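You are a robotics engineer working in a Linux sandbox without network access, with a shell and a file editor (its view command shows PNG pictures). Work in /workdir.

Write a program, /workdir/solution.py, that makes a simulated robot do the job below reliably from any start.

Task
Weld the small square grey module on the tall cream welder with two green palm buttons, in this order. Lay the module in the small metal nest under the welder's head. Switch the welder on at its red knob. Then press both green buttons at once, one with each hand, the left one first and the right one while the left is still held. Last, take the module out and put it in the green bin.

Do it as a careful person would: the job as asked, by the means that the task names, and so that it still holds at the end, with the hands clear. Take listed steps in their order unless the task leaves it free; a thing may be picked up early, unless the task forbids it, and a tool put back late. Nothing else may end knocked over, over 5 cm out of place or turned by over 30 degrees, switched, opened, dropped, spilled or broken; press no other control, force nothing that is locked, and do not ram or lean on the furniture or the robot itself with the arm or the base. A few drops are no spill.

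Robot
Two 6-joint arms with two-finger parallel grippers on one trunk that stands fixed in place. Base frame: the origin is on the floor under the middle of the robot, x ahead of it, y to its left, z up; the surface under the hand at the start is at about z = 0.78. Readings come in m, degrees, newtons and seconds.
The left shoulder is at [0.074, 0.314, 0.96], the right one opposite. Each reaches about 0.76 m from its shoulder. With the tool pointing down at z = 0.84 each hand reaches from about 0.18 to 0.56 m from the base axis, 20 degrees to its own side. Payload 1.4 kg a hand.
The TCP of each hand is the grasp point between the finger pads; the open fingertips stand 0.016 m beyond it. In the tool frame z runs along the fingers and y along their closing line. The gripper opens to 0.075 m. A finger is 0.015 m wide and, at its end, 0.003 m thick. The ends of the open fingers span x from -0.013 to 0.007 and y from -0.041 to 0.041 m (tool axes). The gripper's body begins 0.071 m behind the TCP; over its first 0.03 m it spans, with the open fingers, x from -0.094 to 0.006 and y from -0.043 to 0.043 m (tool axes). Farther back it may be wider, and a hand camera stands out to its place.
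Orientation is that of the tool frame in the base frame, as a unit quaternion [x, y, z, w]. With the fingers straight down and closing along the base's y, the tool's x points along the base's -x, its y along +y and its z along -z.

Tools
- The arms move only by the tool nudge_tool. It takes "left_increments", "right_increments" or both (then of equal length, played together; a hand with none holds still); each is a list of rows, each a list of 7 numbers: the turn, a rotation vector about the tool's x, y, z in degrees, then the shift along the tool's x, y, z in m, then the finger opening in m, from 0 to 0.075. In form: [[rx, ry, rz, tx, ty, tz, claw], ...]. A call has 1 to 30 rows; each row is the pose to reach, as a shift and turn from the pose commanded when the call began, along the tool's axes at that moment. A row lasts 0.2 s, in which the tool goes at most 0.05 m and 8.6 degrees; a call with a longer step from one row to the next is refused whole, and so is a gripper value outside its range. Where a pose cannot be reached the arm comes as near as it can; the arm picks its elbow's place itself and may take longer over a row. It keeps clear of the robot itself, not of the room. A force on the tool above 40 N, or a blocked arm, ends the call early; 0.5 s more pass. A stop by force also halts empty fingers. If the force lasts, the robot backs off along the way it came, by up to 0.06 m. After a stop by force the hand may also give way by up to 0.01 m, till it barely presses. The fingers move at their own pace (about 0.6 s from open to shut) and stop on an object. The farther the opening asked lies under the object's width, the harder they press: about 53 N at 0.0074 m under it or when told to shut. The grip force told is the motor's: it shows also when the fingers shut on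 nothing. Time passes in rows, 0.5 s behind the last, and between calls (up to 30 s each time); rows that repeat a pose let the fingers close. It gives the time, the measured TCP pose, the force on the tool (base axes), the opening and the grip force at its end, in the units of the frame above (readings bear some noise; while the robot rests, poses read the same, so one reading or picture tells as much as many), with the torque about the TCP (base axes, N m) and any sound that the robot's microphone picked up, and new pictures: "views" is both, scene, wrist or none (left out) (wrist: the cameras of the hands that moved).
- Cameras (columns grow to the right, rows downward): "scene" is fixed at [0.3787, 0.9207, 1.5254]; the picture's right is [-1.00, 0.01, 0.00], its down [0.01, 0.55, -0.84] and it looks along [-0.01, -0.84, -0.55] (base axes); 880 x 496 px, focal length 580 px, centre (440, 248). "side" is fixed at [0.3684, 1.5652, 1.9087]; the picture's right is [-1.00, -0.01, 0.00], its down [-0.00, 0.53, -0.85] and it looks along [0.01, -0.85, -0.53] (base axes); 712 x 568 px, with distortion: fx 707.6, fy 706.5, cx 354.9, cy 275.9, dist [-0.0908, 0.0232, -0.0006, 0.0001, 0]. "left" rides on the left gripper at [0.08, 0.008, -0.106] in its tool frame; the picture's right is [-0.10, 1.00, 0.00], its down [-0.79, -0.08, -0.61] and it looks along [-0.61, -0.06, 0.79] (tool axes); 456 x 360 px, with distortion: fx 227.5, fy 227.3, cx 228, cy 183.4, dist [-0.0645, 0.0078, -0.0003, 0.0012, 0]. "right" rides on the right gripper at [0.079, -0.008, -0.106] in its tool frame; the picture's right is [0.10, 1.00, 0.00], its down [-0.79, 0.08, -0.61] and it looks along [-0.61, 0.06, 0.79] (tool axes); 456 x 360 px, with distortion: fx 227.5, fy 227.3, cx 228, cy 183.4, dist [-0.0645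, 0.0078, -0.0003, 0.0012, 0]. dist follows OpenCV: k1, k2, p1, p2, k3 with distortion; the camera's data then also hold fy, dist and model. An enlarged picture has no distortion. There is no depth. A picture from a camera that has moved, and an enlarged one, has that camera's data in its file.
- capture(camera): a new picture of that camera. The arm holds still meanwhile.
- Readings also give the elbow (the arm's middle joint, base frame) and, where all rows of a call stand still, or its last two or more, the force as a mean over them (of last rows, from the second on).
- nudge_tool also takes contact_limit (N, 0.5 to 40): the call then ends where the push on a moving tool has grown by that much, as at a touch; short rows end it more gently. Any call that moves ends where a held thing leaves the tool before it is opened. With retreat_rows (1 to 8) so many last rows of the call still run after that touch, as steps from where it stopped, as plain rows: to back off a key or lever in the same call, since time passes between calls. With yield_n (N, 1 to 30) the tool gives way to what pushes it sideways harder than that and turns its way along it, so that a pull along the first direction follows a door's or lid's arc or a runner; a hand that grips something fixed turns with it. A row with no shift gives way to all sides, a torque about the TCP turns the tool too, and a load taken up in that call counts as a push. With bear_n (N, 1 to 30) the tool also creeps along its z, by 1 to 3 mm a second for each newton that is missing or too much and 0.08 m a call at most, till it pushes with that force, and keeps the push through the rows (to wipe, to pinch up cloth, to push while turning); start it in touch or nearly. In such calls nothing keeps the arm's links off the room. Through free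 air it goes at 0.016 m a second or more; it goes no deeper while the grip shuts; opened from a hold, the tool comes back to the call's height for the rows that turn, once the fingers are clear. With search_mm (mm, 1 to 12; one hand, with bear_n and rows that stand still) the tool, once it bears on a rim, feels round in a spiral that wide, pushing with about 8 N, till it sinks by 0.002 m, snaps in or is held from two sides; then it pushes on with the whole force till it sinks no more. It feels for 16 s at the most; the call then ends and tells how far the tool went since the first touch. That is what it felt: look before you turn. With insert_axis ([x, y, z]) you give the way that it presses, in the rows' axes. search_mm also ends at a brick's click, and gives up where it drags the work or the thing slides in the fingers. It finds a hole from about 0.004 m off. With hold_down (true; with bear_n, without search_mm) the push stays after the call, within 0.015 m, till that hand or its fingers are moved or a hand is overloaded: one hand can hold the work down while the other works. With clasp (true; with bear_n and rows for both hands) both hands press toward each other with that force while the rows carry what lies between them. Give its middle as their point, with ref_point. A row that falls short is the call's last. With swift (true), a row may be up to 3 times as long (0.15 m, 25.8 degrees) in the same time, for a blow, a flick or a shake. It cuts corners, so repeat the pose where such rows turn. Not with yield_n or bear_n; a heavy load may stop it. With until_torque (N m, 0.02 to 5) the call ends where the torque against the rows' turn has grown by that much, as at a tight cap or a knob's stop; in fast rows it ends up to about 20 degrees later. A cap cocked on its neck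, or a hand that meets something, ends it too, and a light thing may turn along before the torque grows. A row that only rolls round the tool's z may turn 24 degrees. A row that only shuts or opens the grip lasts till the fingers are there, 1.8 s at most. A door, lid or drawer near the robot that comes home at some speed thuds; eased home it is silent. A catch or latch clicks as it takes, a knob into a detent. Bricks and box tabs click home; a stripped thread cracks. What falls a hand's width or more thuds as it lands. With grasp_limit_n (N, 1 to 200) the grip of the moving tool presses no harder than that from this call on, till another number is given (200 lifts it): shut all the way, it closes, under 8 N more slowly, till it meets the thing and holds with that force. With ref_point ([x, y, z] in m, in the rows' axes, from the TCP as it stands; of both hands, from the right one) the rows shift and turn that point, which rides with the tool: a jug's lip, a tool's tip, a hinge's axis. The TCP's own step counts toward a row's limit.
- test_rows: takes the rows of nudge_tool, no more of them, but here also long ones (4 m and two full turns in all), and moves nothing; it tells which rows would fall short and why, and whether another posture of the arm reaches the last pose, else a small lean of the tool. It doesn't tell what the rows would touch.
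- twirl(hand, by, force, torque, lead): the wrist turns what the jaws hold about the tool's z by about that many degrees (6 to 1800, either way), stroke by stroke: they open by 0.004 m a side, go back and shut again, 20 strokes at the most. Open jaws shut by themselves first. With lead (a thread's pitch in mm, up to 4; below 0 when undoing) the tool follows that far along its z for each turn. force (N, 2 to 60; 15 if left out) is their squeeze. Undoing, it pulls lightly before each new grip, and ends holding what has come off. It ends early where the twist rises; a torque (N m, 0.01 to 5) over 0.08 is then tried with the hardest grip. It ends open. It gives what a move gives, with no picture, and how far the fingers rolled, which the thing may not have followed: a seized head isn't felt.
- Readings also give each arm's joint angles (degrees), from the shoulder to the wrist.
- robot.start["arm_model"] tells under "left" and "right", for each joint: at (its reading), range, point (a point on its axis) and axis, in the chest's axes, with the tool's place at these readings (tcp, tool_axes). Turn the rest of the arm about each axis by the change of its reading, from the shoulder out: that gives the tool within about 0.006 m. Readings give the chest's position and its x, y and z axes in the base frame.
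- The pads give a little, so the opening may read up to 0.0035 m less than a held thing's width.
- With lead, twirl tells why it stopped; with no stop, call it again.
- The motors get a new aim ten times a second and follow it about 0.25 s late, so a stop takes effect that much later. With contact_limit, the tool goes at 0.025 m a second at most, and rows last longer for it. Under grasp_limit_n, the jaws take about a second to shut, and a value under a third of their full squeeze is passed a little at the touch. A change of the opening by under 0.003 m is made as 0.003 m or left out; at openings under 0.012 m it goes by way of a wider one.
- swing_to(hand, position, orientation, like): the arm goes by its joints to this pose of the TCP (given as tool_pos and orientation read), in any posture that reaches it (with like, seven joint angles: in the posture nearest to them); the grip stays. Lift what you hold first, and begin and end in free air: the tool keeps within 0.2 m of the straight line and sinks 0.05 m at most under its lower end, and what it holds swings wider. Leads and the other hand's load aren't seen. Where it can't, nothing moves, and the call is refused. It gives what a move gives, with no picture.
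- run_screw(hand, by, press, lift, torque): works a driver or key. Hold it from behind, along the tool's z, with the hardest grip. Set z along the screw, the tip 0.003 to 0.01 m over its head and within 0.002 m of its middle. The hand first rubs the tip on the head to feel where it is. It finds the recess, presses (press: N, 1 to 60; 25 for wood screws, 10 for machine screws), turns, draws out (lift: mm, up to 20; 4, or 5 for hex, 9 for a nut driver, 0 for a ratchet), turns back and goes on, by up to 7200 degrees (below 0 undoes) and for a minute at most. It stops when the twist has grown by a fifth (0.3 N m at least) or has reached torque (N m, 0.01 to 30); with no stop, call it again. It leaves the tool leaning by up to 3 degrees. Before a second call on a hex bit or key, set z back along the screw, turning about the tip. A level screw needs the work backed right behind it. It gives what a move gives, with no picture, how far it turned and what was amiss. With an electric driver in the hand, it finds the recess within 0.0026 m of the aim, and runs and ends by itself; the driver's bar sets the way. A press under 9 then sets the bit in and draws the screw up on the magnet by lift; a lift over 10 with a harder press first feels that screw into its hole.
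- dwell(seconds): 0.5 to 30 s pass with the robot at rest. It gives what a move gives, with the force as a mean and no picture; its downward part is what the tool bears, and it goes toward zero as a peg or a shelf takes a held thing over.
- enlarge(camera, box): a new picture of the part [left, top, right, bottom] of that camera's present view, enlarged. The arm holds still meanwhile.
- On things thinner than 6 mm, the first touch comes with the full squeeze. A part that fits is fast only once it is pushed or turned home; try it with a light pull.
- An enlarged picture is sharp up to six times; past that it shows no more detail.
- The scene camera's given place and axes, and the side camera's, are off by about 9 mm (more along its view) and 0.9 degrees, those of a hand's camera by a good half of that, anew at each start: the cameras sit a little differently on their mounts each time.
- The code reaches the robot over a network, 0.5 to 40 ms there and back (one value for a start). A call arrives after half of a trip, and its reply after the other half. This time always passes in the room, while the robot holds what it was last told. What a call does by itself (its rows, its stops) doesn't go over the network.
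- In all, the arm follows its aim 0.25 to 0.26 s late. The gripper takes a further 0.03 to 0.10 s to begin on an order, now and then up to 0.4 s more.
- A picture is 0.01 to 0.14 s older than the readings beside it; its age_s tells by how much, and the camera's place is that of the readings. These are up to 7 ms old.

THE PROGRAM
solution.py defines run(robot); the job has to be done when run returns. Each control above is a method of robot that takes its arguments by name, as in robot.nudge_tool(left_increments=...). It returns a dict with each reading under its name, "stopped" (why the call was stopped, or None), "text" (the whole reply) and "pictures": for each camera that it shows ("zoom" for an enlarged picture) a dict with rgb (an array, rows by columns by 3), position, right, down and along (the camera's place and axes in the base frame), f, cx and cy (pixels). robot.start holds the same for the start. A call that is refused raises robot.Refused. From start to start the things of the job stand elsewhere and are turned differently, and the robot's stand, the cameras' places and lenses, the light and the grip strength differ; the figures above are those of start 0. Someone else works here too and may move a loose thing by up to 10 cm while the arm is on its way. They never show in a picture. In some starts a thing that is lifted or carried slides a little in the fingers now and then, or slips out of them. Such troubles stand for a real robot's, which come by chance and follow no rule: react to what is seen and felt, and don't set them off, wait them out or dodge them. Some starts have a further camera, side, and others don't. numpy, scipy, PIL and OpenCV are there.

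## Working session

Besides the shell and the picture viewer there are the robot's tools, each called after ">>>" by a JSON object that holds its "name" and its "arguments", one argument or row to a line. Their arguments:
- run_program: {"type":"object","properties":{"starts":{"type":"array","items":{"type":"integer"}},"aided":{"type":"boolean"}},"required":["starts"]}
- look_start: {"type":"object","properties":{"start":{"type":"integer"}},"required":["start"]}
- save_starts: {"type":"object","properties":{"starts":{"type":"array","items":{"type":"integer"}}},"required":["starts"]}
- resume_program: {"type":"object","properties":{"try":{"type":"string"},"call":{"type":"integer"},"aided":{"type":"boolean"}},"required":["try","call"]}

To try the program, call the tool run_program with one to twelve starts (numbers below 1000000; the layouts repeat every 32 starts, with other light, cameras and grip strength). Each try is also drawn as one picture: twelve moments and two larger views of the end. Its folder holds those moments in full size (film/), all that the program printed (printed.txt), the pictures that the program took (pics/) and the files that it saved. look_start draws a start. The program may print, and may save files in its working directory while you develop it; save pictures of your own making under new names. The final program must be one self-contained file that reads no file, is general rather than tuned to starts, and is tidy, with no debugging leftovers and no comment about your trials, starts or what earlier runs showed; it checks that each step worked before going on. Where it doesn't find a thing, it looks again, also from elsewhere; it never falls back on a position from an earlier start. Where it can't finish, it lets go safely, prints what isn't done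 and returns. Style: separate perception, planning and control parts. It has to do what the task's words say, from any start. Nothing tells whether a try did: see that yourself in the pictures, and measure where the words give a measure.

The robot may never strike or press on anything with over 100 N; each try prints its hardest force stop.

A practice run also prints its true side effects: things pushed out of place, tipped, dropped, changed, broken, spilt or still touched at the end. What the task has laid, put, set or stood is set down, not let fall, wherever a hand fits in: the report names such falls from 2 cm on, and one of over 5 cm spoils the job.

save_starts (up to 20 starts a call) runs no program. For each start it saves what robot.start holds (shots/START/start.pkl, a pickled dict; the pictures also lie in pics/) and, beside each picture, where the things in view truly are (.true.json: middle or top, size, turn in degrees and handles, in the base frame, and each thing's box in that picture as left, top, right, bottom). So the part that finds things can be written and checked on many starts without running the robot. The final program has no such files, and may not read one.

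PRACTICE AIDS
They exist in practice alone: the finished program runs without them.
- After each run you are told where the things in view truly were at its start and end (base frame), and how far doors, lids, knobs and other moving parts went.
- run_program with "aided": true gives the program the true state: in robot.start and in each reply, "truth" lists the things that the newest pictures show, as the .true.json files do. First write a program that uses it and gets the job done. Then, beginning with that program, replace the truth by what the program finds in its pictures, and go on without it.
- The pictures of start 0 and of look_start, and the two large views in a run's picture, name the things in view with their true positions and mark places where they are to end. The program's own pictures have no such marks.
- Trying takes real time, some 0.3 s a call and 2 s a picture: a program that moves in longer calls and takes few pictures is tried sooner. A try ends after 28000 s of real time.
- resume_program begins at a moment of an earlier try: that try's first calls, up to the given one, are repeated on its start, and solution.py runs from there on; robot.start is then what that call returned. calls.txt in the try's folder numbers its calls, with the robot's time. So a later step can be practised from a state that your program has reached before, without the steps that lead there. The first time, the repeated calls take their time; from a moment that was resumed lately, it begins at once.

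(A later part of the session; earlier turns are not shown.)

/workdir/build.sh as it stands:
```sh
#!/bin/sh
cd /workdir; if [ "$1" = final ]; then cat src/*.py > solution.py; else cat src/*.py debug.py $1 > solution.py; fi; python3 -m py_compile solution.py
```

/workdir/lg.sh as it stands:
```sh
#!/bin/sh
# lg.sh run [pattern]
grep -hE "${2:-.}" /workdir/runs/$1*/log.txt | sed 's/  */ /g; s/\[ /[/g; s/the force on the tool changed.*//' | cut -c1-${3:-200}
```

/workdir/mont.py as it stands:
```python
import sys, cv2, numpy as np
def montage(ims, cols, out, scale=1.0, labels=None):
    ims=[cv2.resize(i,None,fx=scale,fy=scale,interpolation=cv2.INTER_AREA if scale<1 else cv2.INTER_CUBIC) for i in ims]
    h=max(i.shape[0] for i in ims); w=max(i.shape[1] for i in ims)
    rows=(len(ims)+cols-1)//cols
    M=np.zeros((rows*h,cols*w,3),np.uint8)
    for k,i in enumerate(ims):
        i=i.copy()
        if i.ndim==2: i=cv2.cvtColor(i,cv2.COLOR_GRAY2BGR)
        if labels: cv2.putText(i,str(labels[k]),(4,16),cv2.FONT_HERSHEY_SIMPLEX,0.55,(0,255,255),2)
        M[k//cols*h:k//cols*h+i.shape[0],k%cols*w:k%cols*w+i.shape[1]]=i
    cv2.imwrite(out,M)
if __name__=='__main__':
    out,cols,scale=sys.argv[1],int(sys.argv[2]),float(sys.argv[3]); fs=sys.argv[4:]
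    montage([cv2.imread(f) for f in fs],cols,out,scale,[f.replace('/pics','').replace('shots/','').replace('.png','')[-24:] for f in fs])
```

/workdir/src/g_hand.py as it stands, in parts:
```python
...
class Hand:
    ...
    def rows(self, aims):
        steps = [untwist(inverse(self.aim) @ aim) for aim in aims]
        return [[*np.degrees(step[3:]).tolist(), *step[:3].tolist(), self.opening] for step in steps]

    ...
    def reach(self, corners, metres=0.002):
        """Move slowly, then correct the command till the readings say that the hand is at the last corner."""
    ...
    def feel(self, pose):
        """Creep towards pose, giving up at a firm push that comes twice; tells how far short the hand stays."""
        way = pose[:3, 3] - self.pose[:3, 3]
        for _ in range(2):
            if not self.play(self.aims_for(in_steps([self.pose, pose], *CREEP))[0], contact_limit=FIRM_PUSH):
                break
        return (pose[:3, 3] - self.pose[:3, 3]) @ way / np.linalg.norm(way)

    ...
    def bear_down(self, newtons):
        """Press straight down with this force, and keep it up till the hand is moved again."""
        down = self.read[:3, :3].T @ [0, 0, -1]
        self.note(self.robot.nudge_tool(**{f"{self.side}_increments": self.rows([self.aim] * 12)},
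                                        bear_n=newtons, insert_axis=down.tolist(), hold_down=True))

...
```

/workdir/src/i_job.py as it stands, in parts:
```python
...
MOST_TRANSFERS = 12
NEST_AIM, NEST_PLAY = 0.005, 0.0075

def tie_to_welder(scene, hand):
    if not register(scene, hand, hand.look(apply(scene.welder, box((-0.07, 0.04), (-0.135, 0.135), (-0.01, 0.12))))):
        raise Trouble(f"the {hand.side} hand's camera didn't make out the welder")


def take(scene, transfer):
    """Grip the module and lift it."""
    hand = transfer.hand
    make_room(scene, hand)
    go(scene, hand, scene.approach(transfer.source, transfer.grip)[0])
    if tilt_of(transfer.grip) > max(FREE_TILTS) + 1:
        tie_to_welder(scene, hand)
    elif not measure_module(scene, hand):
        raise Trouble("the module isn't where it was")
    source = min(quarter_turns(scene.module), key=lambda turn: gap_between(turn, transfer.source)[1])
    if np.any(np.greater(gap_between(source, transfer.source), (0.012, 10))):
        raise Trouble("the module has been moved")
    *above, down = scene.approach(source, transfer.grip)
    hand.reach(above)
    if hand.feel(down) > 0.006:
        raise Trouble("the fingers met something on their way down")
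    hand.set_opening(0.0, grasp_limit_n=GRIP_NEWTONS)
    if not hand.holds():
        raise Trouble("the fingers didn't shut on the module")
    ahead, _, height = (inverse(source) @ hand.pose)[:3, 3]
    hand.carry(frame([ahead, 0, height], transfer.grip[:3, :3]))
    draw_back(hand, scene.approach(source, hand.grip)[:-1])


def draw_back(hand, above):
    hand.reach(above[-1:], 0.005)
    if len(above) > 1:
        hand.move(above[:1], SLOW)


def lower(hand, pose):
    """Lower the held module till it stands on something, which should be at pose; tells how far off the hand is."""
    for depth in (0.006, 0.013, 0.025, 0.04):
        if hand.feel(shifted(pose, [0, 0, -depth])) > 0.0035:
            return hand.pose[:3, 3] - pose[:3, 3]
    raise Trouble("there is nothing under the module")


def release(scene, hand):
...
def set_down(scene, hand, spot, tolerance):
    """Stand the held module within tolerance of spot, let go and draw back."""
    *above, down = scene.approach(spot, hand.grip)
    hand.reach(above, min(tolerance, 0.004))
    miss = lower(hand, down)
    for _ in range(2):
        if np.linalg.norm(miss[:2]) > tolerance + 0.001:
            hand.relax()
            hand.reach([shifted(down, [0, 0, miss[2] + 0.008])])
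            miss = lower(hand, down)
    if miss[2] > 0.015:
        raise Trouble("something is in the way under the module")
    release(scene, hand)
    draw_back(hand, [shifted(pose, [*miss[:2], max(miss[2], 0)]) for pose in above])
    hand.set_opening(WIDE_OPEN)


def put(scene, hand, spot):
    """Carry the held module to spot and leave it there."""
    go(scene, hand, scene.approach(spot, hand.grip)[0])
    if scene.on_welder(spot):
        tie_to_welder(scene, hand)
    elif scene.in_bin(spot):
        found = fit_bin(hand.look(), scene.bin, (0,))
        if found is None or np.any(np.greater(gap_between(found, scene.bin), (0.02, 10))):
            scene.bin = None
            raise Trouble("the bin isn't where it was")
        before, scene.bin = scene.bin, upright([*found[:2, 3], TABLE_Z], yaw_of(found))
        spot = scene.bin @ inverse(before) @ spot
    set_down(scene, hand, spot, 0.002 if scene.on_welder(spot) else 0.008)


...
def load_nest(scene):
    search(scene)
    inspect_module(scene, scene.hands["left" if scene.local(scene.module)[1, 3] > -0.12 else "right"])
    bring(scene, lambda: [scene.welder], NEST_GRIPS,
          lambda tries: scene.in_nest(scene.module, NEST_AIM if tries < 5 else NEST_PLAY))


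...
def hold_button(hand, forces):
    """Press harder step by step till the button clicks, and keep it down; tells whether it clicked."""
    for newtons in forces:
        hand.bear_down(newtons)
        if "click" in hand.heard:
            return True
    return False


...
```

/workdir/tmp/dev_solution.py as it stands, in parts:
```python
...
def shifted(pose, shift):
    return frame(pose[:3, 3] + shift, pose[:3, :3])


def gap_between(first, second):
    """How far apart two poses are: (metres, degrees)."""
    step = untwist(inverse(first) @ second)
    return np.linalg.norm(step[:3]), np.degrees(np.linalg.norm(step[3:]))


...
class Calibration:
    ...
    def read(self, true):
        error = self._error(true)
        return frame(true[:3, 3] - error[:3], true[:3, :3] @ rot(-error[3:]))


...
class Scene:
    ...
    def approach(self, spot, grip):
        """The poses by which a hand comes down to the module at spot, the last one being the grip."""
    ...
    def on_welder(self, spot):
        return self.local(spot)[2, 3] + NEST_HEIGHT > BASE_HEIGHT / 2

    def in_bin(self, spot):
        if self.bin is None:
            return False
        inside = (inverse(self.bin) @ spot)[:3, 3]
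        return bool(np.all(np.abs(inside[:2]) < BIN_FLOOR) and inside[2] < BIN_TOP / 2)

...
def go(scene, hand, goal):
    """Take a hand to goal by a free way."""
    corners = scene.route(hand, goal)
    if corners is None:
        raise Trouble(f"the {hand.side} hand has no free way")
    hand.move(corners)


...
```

>>> {"name": "resume_program", "arguments": {
  "try": "020_start3",
  "call": 185,
  "aided": true
}}

```text
start 3: the program ran to its end; ended at 195 s after 2 calls; force stops 0; side effects: none; picture: runs/023_start3/film.png
truly, at the start (base frame, m): switch module middle [0.519, 0.21, 0.79], turned 82.0 degrees; ultrasonic welder nest top [0.64, 0.05, 0.825], turned -90.0 degrees; ultrasonic welder power switch middle [0.589, 0.05, 1.07], turned to -0.0 degrees (shut 0.0, open 90.0); ultrasonic welder left palm button middle [0.59, 0.165, 0.822], slid to -0.0 (shut 0.0, open 0.004); ultrasonic welder right palm button middle [0.59, -0.065, 0.822], slid to -0.0 (shut 0.0, open 0.004); parts bin middle [0.588, -0.254, 0.81], turned 127.0 degrees; insulating tape middle [0.54, 0.301, 0.789], turned 0.0 degrees; ultrasonic welder tool middle [0.64, 0.05, 0.91], slid to -0.0 (shut 0.0, open 0.012); ultrasonic welder ram middle [0.64, 0.05, 1.008], slid to -0.0 (shut 0.0, open 0.06); cross screwdriver middle [0.6, -0.68, 0.795], turned 15.0 degrees
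truly, at the end (base frame, m): switch module middle [0.642, 0.048, 0.835], turned 91.0 degrees; ultrasonic welder nest top [0.64, 0.05, 0.825], turned -90.0 degrees; ultrasonic welder power switch middle [0.589, 0.05, 1.07], turned to 90.0 degrees (shut 0.0, open 90.0); ultrasonic welder left palm button middle [0.59, 0.165, 0.822], slid to -0.0 (shut 0.0, open 0.004); ultrasonic welder right palm button middle [0.59, -0.065, 0.822], slid to -0.0 (shut 0.0, open 0.004); parts bin middle [0.588, -0.254, 0.81], turned 127.0 degrees; ultrasonic welder ram middle [0.64, 0.05, 1.008], slid to -0.0 (shut 0.0, open 0.06); ultrasonic welder tool middle [0.64, 0.05, 0.91], slid to -0.0 (shut 0.0, open 0.012); insulating tape middle [0.54, 0.301, 0.789], turned 0.0 degrees
truly, parts that move: ultrasonic welder power switch turns from 0 (shut) to 90 (open) degrees: -0 at the start, -0 to 90 on the way, 90 at the end; ultrasonic welder left palm button slides from 0 (shut) to 4 (open) mm: -0 at the start, -0 to 4 on the way, -0 at the end; ultrasonic welder right palm button slides from 0 (shut) to 4 (open) mm: -0 at the start, -0 to 3.8 on the way, -0 at the end; ultrasonic welder tool slides from 0 (shut) to 12 (open) mm: -0 at the start, -0 to 6.8 on the way, -0 at the end; ultrasonic welder ram slides from 0 (shut) to 60 (open) mm: -0 at the start, -0 to 60 on the way, -0 at the end
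```

View /workdir/runs/023_start3/disp.png

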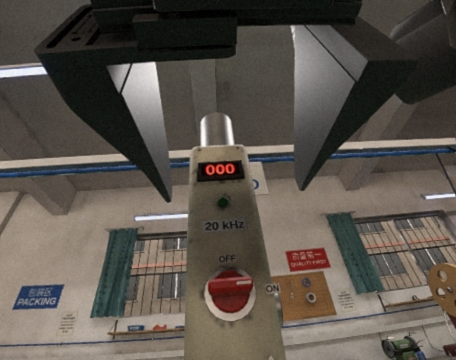

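```bash
cd /workdir && cat > sub.py <<'E'
def sub(path, old, new, count=1):
    path='/workdir/src/'+path if not path.startswith('/') else path
    s=open(path).read(); assert old in s, (path, old); open(path,'w').write(s.replace(old,new,count))
E
python3 - <<'E'
from sub import sub
sub('i_job.py','NEST_AIM, NEST_PLAY = 0.005, 0.0075','NEST_AIM, NEST_PLAY = 0.003, 0.0075\nCLOSE_BY, PUSH_DRIFT = 0.03, 0.002')
sub('i_job.py','''    draw_back(hand, scene.approach(source, hand.grip)[:-1])
''','''    above = scene.approach(source, hand.grip)[:-1]
    draw_back(hand, above[-1:] if gap_between(source, transfer.target)[0] < CLOSE_BY / 2 else above)
''')
sub('i_job.py','''    """Lower the held module till it stands on something, which should be at pose; tells how far off the hand is."""
    for depth in (0.006, 0.013, 0.025, 0.04):
        if hand.feel(shifted(pose, [0, 0, -depth])) > 0.0035:
''','''    """Lower the held module till it stands on something, which should be at pose; tells how far off the hand is.

    The soft arm slides ahead as it pushes down, so it aims a little short.
    """
    for depth in (0.006, 0.013, 0.025, 0.04):
        if hand.feel(shifted(pose, [-PUSH_DRIFT, 0, -depth])) > 0.0035:
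''')
sub('i_job.py','''    hand.reach(above, min(tolerance, 0.004))
''','''    hand.reach(above[-1:], min(tolerance, 0.004))
''')
sub('i_job.py','''    go(scene, hand, scene.approach(spot, hand.grip)[0])
    if scene.on_welder(spot):
        tie_to_welder(scene, hand)
    elif scene.in_bin(spot):
''','''    if scene.on_welder(spot) and gap_between(hand.pose, spot @ hand.grip)[0] < CLOSE_BY:
        return set_down(scene, hand, spot, 0.002)
    go(scene, hand, scene.approach(spot, hand.grip)[0])
    if scene.on_welder(spot):
        tie_to_welder(scene, hand)
    elif scene.in_bin(spot):
''')
sub('i_job.py','NEST_AIM if tries < 5 else NEST_PLAY','min(NEST_AIM + 0.0005 * max(tries - 2, 0), NEST_PLAY)')
sub('i_job.py','''    for newtons in forces:
        hand.bear_down(newtons)
''','''    for newtons in np.repeat(forces, 4).tolist():
        hand.bear_down(newtons)
''')
sub('g_hand.py','self.rows([self.aim] * 12)','self.rows([self.aim] * 3)')
E
./build.sh && echo ok
```

```text
ok
```

>>> {"name": "run_program", "arguments": {
  "starts": [0,4,8,23],
  "aided": true
}}

```text
start 0: the program ran to its end; ended at 335 s after 216 calls; force stops 0; side effects: none; picture: runs/024_start0/film.png
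truly, at the start (base frame, m): switch module middle [0.547, 0.327, 0.79], turned -165.0 degrees; ultrasonic welder nest top [0.59, 0.1, 0.825], turned -90.0 degrees; ultrasonic welder power switch middle [0.539, 0.1, 1.07], turned to -0.0 degrees (shut 0.0, open 90.0); ultrasonic welder left palm button middle [0.54, 0.215, 0.822], slid to -0.0 (shut 0.0, open 0.004); ultrasonic welder right palm button middle [0.54, -0.015, 0.822], slid to -0.0 (shut 0.0, open 0.004); parts bin middle [0.509, -0.194, 0.81], turned 100.0 degrees; insulating tape middle [0.49, 0.506, 0.789], turned 0.0 degrees; cross screwdriver middle [0.55, -0.63, 0.795], turned 15.0 degrees; screw station power switch middle [0.547, -0.685, 0.825], turned to -0.0 degrees (shut 0.0, open 90.0); ultrasonic welder tool middle [0.59, 0.1, 0.91], slid to -0.0 (shut 0.0, open 0.012)
truly, at the end (base frame, m): switch module middle [0.509, -0.167, 0.794], turned -66.0 degrees; ultrasonic welder nest top [0.59, 0.1, 0.825], turned -90.0 degrees; ultrasonic welder power switch middle [0.539, 0.1, 1.07], turned to 90.0 degrees (shut 0.0, open 90.0); ultrasonic welder left palm button middle [0.54, 0.215, 0.822], slid to -0.0 (shut 0.0, open 0.004); ultrasonic welder right palm button middle [0.54, -0.015, 0.822], slid to -0.0 (shut 0.0, open 0.004); parts bin middle [0.509, -0.194, 0.81], turned 100.0 degrees; insulating tape middle [0.49, 0.506, 0.789], turned 0.0 degrees; cross screwdriver middle [0.55, -0.63, 0.795], turned 15.0 degrees; ultrasonic welder ram middle [0.59, 0.1, 1.008], slid to -0.0 (shut 0.0, open 0.06); ultrasonic welder tool middle [0.59, 0.1, 0.91], slid to -0.0 (shut 0.0, open 0.012); screw station power switch middle [0.547, -0.685, 0.825], turned to -0.0 degrees (shut 0.0,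 open 90.0)
truly, parts that move: ultrasonic welder power switch turns from 0 (shut) to 90 (open) degrees: -0 at the start, -0 to 90 on the way, 90 at the end; ultrasonic welder left palm button slides from 0 (shut) to 4 (open) mm: -0 at the start, -0 to 4 on the way, -0 at the end; ultrasonic welder right palm button slides from 0 (shut) to 4 (open) mm: -0 at the start, -0 to 4 on the way, -0 at the end; screw station power switch turns from 0 (shut) to 90 (open) degrees: -0 at the start, -0 to -0 on the way, -0 at the end; ultrasonic welder tool slides from 0 (shut) to 12 (open) mm: -0 at the start, -0 to 6.8 on the way, -0 at the end; ultrasonic welder ram slides from 0 (shut) to 60 (open) mm: -0 at the start, -0 to 60 on the way, -0 at the end
Done: lay the module in the nest.
Done: switch the welder on.
Done: press both green buttons.
Done: put the module in the green bin.

start 4: the program ran to its end; ended at 314 s after 212 calls; force stops 0; side effects: none; picture: runs/024_start4/film.png
truly, at the start (base frame, m): switch module middle [0.661, 0.187, 0.79], turned 49.0 degrees; ultrasonic welder nest top [0.69, 0.0, 0.825], turned -90.0 degrees; ultrasonic welder power switch middle [0.639, 0.0, 1.07], turned to -0.0 degrees (shut 0.0, open 90.0); ultrasonic welder left palm button middle [0.64, 0.115, 0.822], slid to -0.0 (shut 0.0, open 0.004); ultrasonic welder right palm button middle [0.64, -0.115, 0.822], slid to -0.0 (shut 0.0, open 0.004); parts bin middle [0.581, -0.275, 0.81], turned -105.0 degrees; insulating tape middle [0.655, 0.36, 0.789], turned 0.0 degrees; ultrasonic welder tool middle [0.69, 0.0, 0.91], slid to -0.0 (shut 0.0, open 0.012); ultrasonic welder ram middle [0.69, 0.0, 1.008], slid to -0.0 (shut 0.0, open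 0.06)
truly, at the end (base frame, m): switch module middle [0.586, -0.248, 0.794], turned 90.0 degrees; ultrasonic welder nest top [0.69, 0.0, 0.825], turned -90.0 degrees; ultrasonic welder power switch middle [0.639, 0.0, 1.07], turned to 90.0 degrees (shut 0.0, open 90.0); ultrasonic welder left palm button middle [0.64, 0.115, 0.822], slid to -0.0 (shut 0.0, open 0.004); ultrasonic welder right palm button middle [0.64, -0.115, 0.822], slid to -0.0 (shut 0.0, open 0.004); parts bin middle [0.581, -0.275, 0.81], turned -105.0 degrees; insulating tape middle [0.655, 0.36, 0.789], turned 0.0 degrees
truly, parts that move: ultrasonic welder power switch turns from 0 (shut) to 90 (open) degrees: -0 at the start, -0 to 90 on the way, 90 at the end; ultrasonic welder left palm button slides from 0 (shut) to 4 (open) mm: -0 at the start, -0 to 4 on the way, -0 at the end; ultrasonic welder right palm button slides from 0 (shut) to 4 (open) mm: -0 at the start, -0 to 1.7 on the way, -0 at the end; ultrasonic welder tool slides from 0 (shut) to 12 (open) mm: -0 at the start, -0 to 6.8 on the way, -0 at the end; ultrasonic welder ram slides from 0 (shut) to 60 (open) mm: -0 at the start, -0 to 60 on the way, -0 at the end
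Trying again: the fingers met something on their way down.
Done: lay the module in the nest.
Done: switch the welder on.
Done: press both green buttons.
Done: put the module in the green bin.

start 8: the program ran to its end; ended at 238 s after 167 calls; force stops 0; side effects: none; picture: runs/024_start8/film.png
truly, at the start (base frame, m): switch module middle [0.607, 0.337, 0.79], turned -166.0 degrees; ultrasonic welder nest top [0.64, 0.1, 0.825], turned -90.0 degrees; ultrasonic welder power switch middle [0.589, 0.1, 1.07], turned to -0.0 degrees (shut 0.0, open 90.0); ultrasonic welder left palm button middle [0.59, 0.215, 0.822], slid to -0.0 (shut 0.0, open 0.004); ultrasonic welder right palm button middle [0.59, -0.015, 0.822], slid to -0.0 (shut 0.0, open 0.004); parts bin middle [0.75, -0.2, 0.81], turned 0.0 degrees; cross screwdriver middle [0.6, -0.63, 0.795], turned 15.0 degrees; insulating tape middle [0.71, 0.46, 0.789], turned 0.0 degrees
truly, at the end (base frame, m): switch module middle [0.638, 0.1, 0.835], turned 180.0 degrees; ultrasonic welder nest top [0.64, 0.1, 0.825], turned -90.0 degrees; ultrasonic welder power switch middle [0.589, 0.1, 1.07], turned to 90.0 degrees (shut 0.0, open 90.0); ultrasonic welder left palm button middle [0.59, 0.215, 0.822], slid to -0.0 (shut 0.0, open 0.004); ultrasonic welder right palm button middle [0.59, -0.015, 0.822], slid to -0.0 (shut 0.0, open 0.004); parts bin middle [0.75, -0.2, 0.81], turned 0.0 degrees
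truly, parts that move: ultrasonic welder power switch turns from 0 (shut) to 90 (open) degrees: -0 at the start, -0 to 90 on the way, 90 at the end; ultrasonic welder left palm button slides from 0 (shut) to 4 (open) mm: -0 at the start, -0 to 4 on the way, -0 at the end; ultrasonic welder right palm button slides from 0 (shut) to 4 (open) mm: -0 at the start, -0 to 2.3 on the way, -0 at the end; ultrasonic welder tool slides from 0 (shut) to 12 (open) mm: -0 at the start, -0 to 6.8 on the way, -0 at the end; ultrasonic welder ram slides from 0 (shut) to 60 (open) mm: -0 at the start, -0 to 60 on the way, -0 at the end; screw station power switch turns from 0 (shut) to 90 (open) degrees: -0 at the start, -0 to -0 on the way, -0 at the end
Trying again: the left hand's camera didn't make out the welder.
Trying again: the left hand's camera didn't make out the welder.
Done: lay the module in the nest.
Done: switch the welder on.
Done: press both green buttons.
Stopped: the module couldn't be brought there. Not done: put the module in the green bin.

start 23: the program ran to its end; ended at 884 s after 562 calls; force stops 0; side effects: none; picture: runs/024_start23/film.png
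truly, at the start (base frame, m): switch module middle [0.486, 0.348, 0.79], turned 179.0 degrees; ultrasonic welder nest top [0.64, 0.25, 0.825], turned -90.0 degrees; ultrasonic welder power switch middle [0.589, 0.25, 1.07], turned to -0.0 degrees (shut 0.0, open 90.0); ultrasonic welder left palm button middle [0.59, 0.365, 0.822], slid to -0.0 (shut 0.0, open 0.004); ultrasonic welder right palm button middle [0.59, 0.135, 0.822], slid to -0.0 (shut 0.0, open 0.004); parts bin middle [0.556, -0.278, 0.81], turned 28.0 degrees; insulating tape middle [0.54, 0.439, 0.789], turned 0.0 degrees; ultrasonic welder tool middle [0.64, 0.25, 0.91], slid to -0.0 (shut 0.0, open 0.012); ultrasonic welder ram middle [0.64, 0.25, 1.008], slid to -0.0 (shut 0.0, open 0.06); cross screwdriver middle [0.6, -0.48, 0.795], turned 15.0 degrees; screw station power switch middle [0.597, -0.535, 0.825], turned to -0.0 degrees (shut 0.0, open 90.0)
truly, at the end (base frame, m): switch module middle [0.502, 0.008, 0.79], turned 180.0 degrees; ultrasonic welder nest top [0.64, 0.25, 0.825], turned -90.0 degrees; ultrasonic welder power switch middle [0.589, 0.25, 1.07], turned to 90.0 degrees (shut 0.0, open 90.0); ultrasonic welder left palm button middle [0.59, 0.365, 0.822], slid to -0.0 (shut 0.0, open 0.004); ultrasonic welder right palm button middle [0.59, 0.135, 0.822], slid to -0.0 (shut 0.0, open 0.004); parts bin middle [0.556, -0.278, 0.81], turned 28.0 degrees; insulating tape middle [0.54, 0.439, 0.789], turned 0.0 degrees; ultrasonic welder ram middle [0.64, 0.25, 1.008], slid to -0.0 (shut 0.0, open 0.06); cross screwdriver middle [0.6, -0.48, 0.795], turned 15.0 degrees; screw station power switch middle [0.597, -0.535, 0.825], turned to -0.0 degrees (shut 0.0, open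 90.0); ultrasonic welder tool middle [0.64, 0.25, 0.91], slid to -0.0 (shut 0.0, open 0.012)
truly, parts that move: ultrasonic welder power switch turns from 0 (shut) to 90 (open) degrees: -0 at the start, -0 to 90 on the way, 90 at the end; ultrasonic welder left palm button slides from 0 (shut) to 4 (open) mm: -0 at the start, -0 to 4 on the way, -0 at the end; ultrasonic welder right palm button slides from 0 (shut) to 4 (open) mm: -0 at the start, -0 to 3.9 on the way, -0 at the end; ultrasonic welder tool slides from 0 (shut) to 12 (open) mm: -0 at the start, -0 to 6.8 on the way, -0 at the end; ultrasonic welder ram slides from 0 (shut) to 60 (open) mm: -0 at the start, -0 to 60 on the way, -0 at the end; screw station power switch turns from 0 (shut) to 90 (open) degrees: -0 at the start, -0 to -0 on the way, -0 at the end
Done: lay the module in the nest.
Done: switch the welder on.
Done: press both green buttons.
Trying again: the bin isn't where it was.
Trying again: the bin isn't where it was.
Trying again: the bin isn't where it was.
Trying again: the bin isn't where it was.
Trying again: the bin isn't where it was.
Trying again: the bin isn't where it was.
Trying again: the bin isn't where it was.
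Trying again: the bin isn't where it was.
Trying again: the bin isn't where it was.
Trying again: the bin isn't where it was.
Trying again: the bin isn't where it was.
Stopped: the module couldn't be brought there. Not done: put the module in the green bin.
```

```bash
cd /workdir; for s in 8; do echo == $s; ./lg.sh 024_start$s 'TEXT|feel|PLAN|PRINT|STOP|fit_' 165; done; echo == 23;  ./lg.sh 024_start23 'PLAN|PRINT|fit_bin' 165 | head -24
```

```text
== 8
[10 13] f1 fit_welder sup 0.80 n 214 [13.8 -7.7 16.9 0.1 -3.1 -0.9]
[13 14] f2 fit_welder sup 0.84 n 592 [-0.6 -0.1 0.7 0.1 -0. -0.4]
[21 25] f4 fit_welder sup 0.80 n 212 [-11.1 16.6 5.7 2.5 0.6 -0.3]
[24 26] f5 fit_welder sup 0.88 n 587 [0.2 0.6 0.5 0.1 -0.1 0.1]
[28 34] f6 fit_welder sup 0.76 n 198 [0.8 3.5 -2.5 -0.1 0.4 0.4]
[28 34] f7 fit_bin sup 0.52 n 89 at [170.4 -331.3 -49.5] -2.2 tilt 0.3 err [60.4 -31.3 -4.5] -2.2 true [110. -300. -45.] 0.0 tilt 0
[28 34] f8 fit_module sup 0.94 n 100 at [-30.8 237.2 -42.8] 14.0 tilt 0.4 err [2.2 0.2 2.2] 0.0 true [-33. 237. -45.] 14.0 tilt 0
[31 39] f9 fit_welder sup 0.66 n 157 [-2.1 -4.5 -1.2 -0.8 0.3 -0.3]
[35 44] f10 fit_welder sup 0.76 n 194 [0.9 3.6 -0.7 0.3 -0.3 -0.1]
[35 44] f11 fit_module sup 0.95 n 506 at [-33.4 237.1 -42.8] 13.6 tilt 0.1 err [-0.4 0.1 2.2] -0.4 true [-33. 237. -45.] 14.0 tilt 0
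[35 44] PLAN left tilt 25 yaw 14 -> [-133. 40. -45.] 0 cost 3.3 edge -0.21599999999999997 room 19.2 24.0
[39 48] f12 fit_welder sup 0.93 n 27 [-1.9 -1.7 0. -0. 0. -0.2]
[39 48] f13 fit_module sup 0.93 n 584 at [-32.8 233.9 -45.4] 13.5 tilt 0.4 err [0.2 -3.1 -0.4] -0.5 true [-33. 237. -45.] 14.0 tilt 0
[43 54] feel left short 2.8 miss [1.8 -0.5 2.8] rot [0.4 -0.4 0.3] TRUE [-33. 237. -45.] yaw 14 tilt 0
[49 66] feel left short 6.4 miss [1.8 -0.3 6.4] rot [-0.1 -0.3 0.2] TRUE [-134. 46. -45.] yaw 0 tilt 1
[58 75] f14 fit_welder sup 0.81 n 124 [-1. -2.9 0.7 -0.3 -0.3 -0.4]
[58 75] f15 fit_module sup 0.80 n 507 at [-133.5 43.9 -42.2] 0.6 tilt 0.1 err [0.5 -2.1 2.8] 0.6 true [-134. 46. -45.] 0.0 tilt 0
[58 75] PLAN left tilt 67 yaw 1 -> [0. 0. 0.] 0 cost 2.2 edge -0.21599999999999997 room 25.0 9.2
[62 80] f16 fit_welder sup 0.50 n 513 [-2.8 0.9 2.7 -0.5 -0.4 0.1]
[62 80] PRINT Trying again: the left hand's camera didn't make out the welder.
[69 86] f17 fit_welder sup 0.73 n 144 [-0.3 2.7 -3.1 0. 0.3 0.3]
[69 86] f18 fit_module sup 0.81 n 506 at [-132.1 44.5 -43.2] 0.4 tilt 0.3 err [1.9 -1.5 1.8] 0.4 true [-134. 46. -45.] 0.0 tilt 0
[69 86] PLAN left tilt 67 yaw 0 -> [0. 0. 0.] 0 cost 2.2 edge -0.21599999999999997 room 25.0 9.2
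[73 91] f19 fit_welder sup 0.49 n 513 [-2.9 -1.9 3.7 -0.9 -0.1 -0.2]
[73 91] PRINT Trying again: the left hand's camera didn't make out the welder.
[80 98] f20 fit_welder sup 0.80 n 141 [-0. 0.7 -1.9 0. 0.1 0.1]
[80 98] f21 fit_module sup 0.81 n 506 at [-131.7 44.1 -43.3] 0.3 tilt 0.3 err [2.3 -1.9 1.7] 0.3 true [-134. 46. -45.] 0.0 tilt 0
[80 98] PLAN left tilt 67 yaw 0 -> [0. 0. 0.] 0 cost 2.2 edge -0.21599999999999997 room 25.0 9.2
[84 103] f22 fit_welder sup 0.54 n 509 [-3.5 -2.2 4.2 -1.2 0.1 -0.1]
[88 108] feel left short 3.5 miss [0.4 -1.9 3.6] rot [0.2 0.1 -0.2] TRUE [-134. 46. -45.] yaw 0 tilt 0
[94 115] f23 fit_welder sup 0.60 n 589 [-1.4 -1.6 0.6 -0.2 -0.4 -0.1]
[98 122] feel left short 7.6 miss [3. -0. 7.4] rot [0. -0.8 -0.7] TRUE [-2. -1. 0.] yaw 0 tilt 1
[108 136] f24 fit_welder sup 0.80 n 418 [5.3 5.8 -2. 1.8 -1.5 0. ]
[108 136] f25 fit_module sup 0.96 n 475 at [-0.8 -1.2 0.3] -0.2 tilt 0.4 err [1.2 -1.2 0.3] -0.2 true [-2. 0. 0.] 0.0 tilt 0
[108 136] PRINT Done: lay the module in the nest.
[114 148] f26 fit_welder sup 0.66 n 173 [-0.3 -1.2 1.5 0.4 0.1 -0.9]
[117 153] feel right short 0.7 miss [-0.7 1.2 1.5] rot [0.1 -0.3 0.1] TRUE [-2. 0. 0.] yaw 0 tilt 0
[119 159] TEXT heard: click
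[125 166] f27 fit_welder sup 0.35 n 212 [-0.4 -0. 0.1 0. -0. 0. ]
[126 171] PRINT Done: switch the welder on.
[130 176] f28 fit_welder sup 0.72 n 288 [0.9 -2.6 -1.9 0.3 0.3 0.2]
[137 190] f29 fit_welder sup 0.70 n 281 [0. 0.3 -0.1 -0.8 0.7 -0.3]
[141 198] TEXT heard: click
[143 200] TEXT heard: thud
[144 201] TEXT heard: click
[145 203] TEXT heard: thud
[155 216] PRINT Done: press both green buttons.
[160 226] f30 fit_welder sup 0.77 n 416 [0.4 -0.3 -0.1 0.2 0.1 0.1]
[160 226] f31 fit_module sup 0.94 n 473 at [-0.9 -1.2 0.5] -0.2 tilt 0.2 err [1.1 -1.2 0.5] -0.2 true [-2. 0. 0.] 0.0 tilt 0
[160 226] PRINT Stopped: the module couldn't be brought there. Not done: put the module in the green bin.
== 23
[35 46] f10 fit_bin sup 0.51 n 92 at [-68.9 -494.3 -48.4] 27.7 tilt 0.5 err [15.1 33.7 -3.4] -0.3 true [-84. -528. -45.] 28.0 tilt 0
[40 54] PLAN left tilt 67 yaw -1 -> [0. 0. 0.] 0 cost 2.3 edge -0.21999999999999997 room 25.0 9.2
[66 89] PRINT Done: lay the module in the nest.
[84 118] PRINT Done: switch the welder on.
[118 168] PRINT Done: press both green buttons.
[123 176] PLAN left tilt 67 yaw 0 -> [-133. -240. -45.] 0 cost 5.1 edge -0.21999999999999997 room 6.8999999999999995 25.0
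[148 218] PLAN right tilt 25 yaw 0 -> [-81.8 -521.4 -41. ] 28 cost 1.7 edge -0.21999999999999997 room 45.0 11.299999999999999
[161 245] f28 fit_bin sup 0.18 n 148 at [-74.8 -497.8 -45.2] 29.3 tilt 0.0 err [9.2 30.2 -0.2] 1.3 true [-84. -528. -45.] 28.0 tilt 0
[161 245] PRINT Trying again: the bin isn't where it was.
[186 282] f34 fit_bin sup 0.53 n 97 at [-48.6 -537.9 -46. ] 27.9 tilt 0.1 err [35.4 -9.9 -1. ] -0.1 true [-84. -528. -45.] 28.0 tilt 0
[186 282] PLAN right tilt 25 yaw 0 -> [-50.8 -559.4 -41. ] 43 cost 1.2 edge -0.21999999999999997 room 45.0 15.6
[199 307] f37 fit_bin sup 0.21 n 104 at [-49.4 -555.9 -46. ] 25.4 tilt 0.1 err [34.6 -27.9 -1. ] -2.6 true [-84. -528. -45.] 28.0 tilt 0
[199 307] PRINT Trying again: the bin isn't where it was.
[223 343] f43 fit_bin sup 0.52 n 97 at [-48.3 -537.6 -46.1] 27.8 tilt 0.2 err [35.7 -9.6 -1.1] -0.2 true [-84. -528. -45.] 28.0 tilt 0
[223 343] PLAN right tilt 25 yaw -0 -> [-50.5 -559.1 -41. ] 43 cost 1.2 edge -0.21999999999999997 room 45.0 15.6
[236 367] f46 fit_bin sup 0.19 n 113 at [-46. -553.6 -45.9] 25.4 tilt 0.1 err [38. -25.6 -0.9] -2.6 true [-84. -528. -45.] 28.0 tilt 0
[236 367] PRINT Trying again: the bin isn't where it was.
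[262 405] f52 fit_bin sup 0.54 n 95 at [-47.9 -537.7 -46.1] 28.0 tilt 0.1 err [36.1 -9.7 -1.1] -0.0 true [-84. -528. -45.] 28.0 tilt 0
[262 405] PLAN right tilt 25 yaw 0 -> [-50.1 -559.2 -41. ] 43 cost 1.2 edge -0.21999999999999997 room 45.0 15.6
[275 429] f55 fit_bin sup 0.19 n 108 at [-47.3 -554.6 -45.9] 25.4 tilt 0.1 err [36.7 -26.6 -0.9] -2.6 true [-84. -528. -45.] 28.0 tilt 0
[275 429] PRINT Trying again: the bin isn't where it was.
[300 465] f61 fit_bin sup 0.52 n 96 at [-67.9 -494.8 -48.2] 28.0 tilt 0.5 err [16.1 33.2 -3.2] 0.0 true [-84. -528. -45.] 28.0 tilt 0
[300 465] PLAN right tilt 25 yaw 0 -> [-80.7 -522. -41. ] 28 cost 1.7 edge -0.21999999999999997 room 45.0 11.299999999999999
[314 490] f64 fit_bin sup 0.19 n 155 at [-76. -499.3 -45.4] 29.2 tilt 0.2 err [8. 28.7 -0.4] 1.2 true [-84. -528. -45.] 28.0 tilt 0
```

```bash
cd /workdir && echo == 4; ./lg.sh 024_start4 'TEXT|feel|PLAN|PRINT|STOP|fit_' 165 | head -36
```

```text
== 4
[10 12] f1 fit_welder sup 0.79 n 213 [-3.4 0.9 -13.5 2. 1. -1.2]
[13 13] f2 fit_welder sup 0.85 n 593 [-0.1 -0.2 0.3 0. 0.1 -0.2]
[21 24] f4 fit_welder sup 0.83 n 206 [-1.2 -8.7 -13.7 -0.1 1.9 -0.2]
[24 25] f5 fit_welder sup 0.88 n 581 [-0.2 0.3 0.4 -0. 0.1 0.3]
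[28 33] f6 fit_welder sup 0.81 n 187 [-2.4 -1.8 -1.8 -0. 0.3 -0.3]
[28 33] f7 fit_module sup 0.74 n 97 at [-27.7 186.5 -43.5] -42.0 tilt 0.3 err [1.3 -0.5 1.5] -1.0 true [-29. 187. -45.] -41.0 tilt 0
[31 37] f8 fit_welder sup 0.78 n 163 [1. 2.6 2.3 0.3 -0.4 0.2]
[31 37] f9 fit_bin sup 0.78 n 143 at [-110.6 -276.5 -46.4] -15.7 tilt 0.4 err [-1.6 -1.5 -1.4] -0.7 true [-109. -275. -45.] -15.0 tilt 0
[35 43] f10 fit_welder sup 0.81 n 277 [1.8 -0.5 1.1 0.3 0.2 0. ]
[35 43] f11 fit_module sup 0.89 n 506 at [-29.9 187.4 -43.6] -41.0 tilt 0.6 err [-0.9 0.4 1.4] -0.0 true [-29. 187. -45.] -41.0 tilt 0
[35 43] PLAN left tilt 52 yaw -41 -> [-133. 80. -45.] 0 cost 6.0 edge -0.21799999999999997 room 3.9 24.0
[39 47] f12 fit_welder sup 0.57 n 160 [1. -2. -1.9 0.2 0.9 0. ]
[39 47] f13 fit_module sup 0.70 n 546 at [-28.9 185. -45.9] -41.2 tilt 1.6 err [0.1 -2. -0.9] -0.2 true [-29. 187. -45.] -41.0 tilt 0
[42 52] feel left short 6.3 miss [2.4 -0.7 6.4] rot [0.1 -0.5 0.2] TRUE [-29. 187. -45.] yaw -41 tilt 0
[42 52] PRINT Trying again: the fingers met something on their way down.
[49 58] f14 fit_welder sup 0.83 n 269 [-1.9 -2.3 -1.2 0.1 0.1 -0.2]
[49 58] f15 fit_module sup 0.88 n 508 at [-29.1 187.1 -44.1] -41.1 tilt 0.8 err [-0.1 0.1 0.9] -0.1 true [-29. 187. -45.] -41.0 tilt 0
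[49 58] PLAN left tilt 52 yaw -41 -> [-133. 80. -45.] 0 cost 6.1 edge -0.21799999999999997 room 3.5 24.0
[53 63] f16 fit_welder sup 0.57 n 149 [0.4 -0.4 1. -0.1 0.1 0. ]
[53 63] f17 fit_module sup 0.71 n 551 at [-29.1 186. -45.8] -41.2 tilt 1.6 err [-0.1 -1. -0.8] -0.2 true [-29. 187. -45.] -41.0 tilt 0
[56 67] feel left short -1.0 miss [-1. 0.1 -0.9] rot [-0. 0.3 -0.1] TRUE [-29. 187. -45.] yaw -41 tilt 0
[63 80] feel left short 6.9 miss [0. -0.6 6.9] rot [-0.2 -0.3 0. ] TRUE [-135. 80. -45.] yaw 0 tilt 2
[71 88] f18 fit_welder sup 0.80 n 127 [0.7 2.6 0.3 0.1 -0.3 0.3]
[71 88] f19 fit_module sup 0.81 n 509 at [-134.7 79.6 -42. ] -0.4 tilt 0.2 err [0.3 0.6 3. ] -0.4 true [-135. 79. -45.] 0.0 tilt 0
[71 88] PLAN left tilt 67 yaw -0 -> [0. 0. 0.] 0 cost 2.2 edge -0.21799999999999997 room 25.0 9.2
[75 93] f20 fit_welder sup 0.65 n 406 [1.8 -2.6 -4.1 0.4 0.4 -0.2]
[78 97] feel left short 2.4 miss [2.4 -1.1 2.4] rot [-0.4 -0.4 -0.4] TRUE [-135. 79. -45.] yaw 0 tilt 0
[84 104] f21 fit_welder sup 0.85 n 574 [0.2 -0.7 1.5 0.1 -0.5 0.1]
[88 112] feel left short 12.2 miss [3.8 -2.8 11.9] rot [0.4 -1.6 -0.7] TRUE [2. -2. 0.] yaw 0 tilt 3
[95 119] feel left short 12.5 miss [1.7 -1.6 12.4] rot [0.4 -1. -0.6] TRUE [0. -1. 0.] yaw 0 tilt 3
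[104 132] f22 fit_welder sup 0.80 n 380 [2.8 2.6 0.8 0.1 -0.6 -0. ]
[104 132] f23 fit_module sup 0.94 n 451 at [0.4 -1.2 1.3] -0.5 tilt 0.4 err [0.4 -0.2 1.3] 0.5 true [0. -1. 0.] -1.0 tilt 0
[104 132] PRINT Done: lay the module in the nest.
[110 143] f24 fit_welder sup 0.68 n 174 [2.6 4.2 -3.2 0.6 0.6 0.4]
[113 148] feel right short -0.0 miss [0.1 0.1 1.7] rot [0.2 -0.5 0.2] TRUE [0. -1. 0.] yaw -1 tilt 0
[115 154] TEXT heard: click
```

```bash
cd /workdir && python3 mont.py tmp/m.png 2 0.8 runs/024_start8/f016*.jpg runs/024_start8/f023*.jpg runs/024_start8/f007*.jpg runs/024_start23/f010*.jpg runs/024_start23/f028*.jpg runs/024_start23/f034*.jpg
```

```text
(no output)
```

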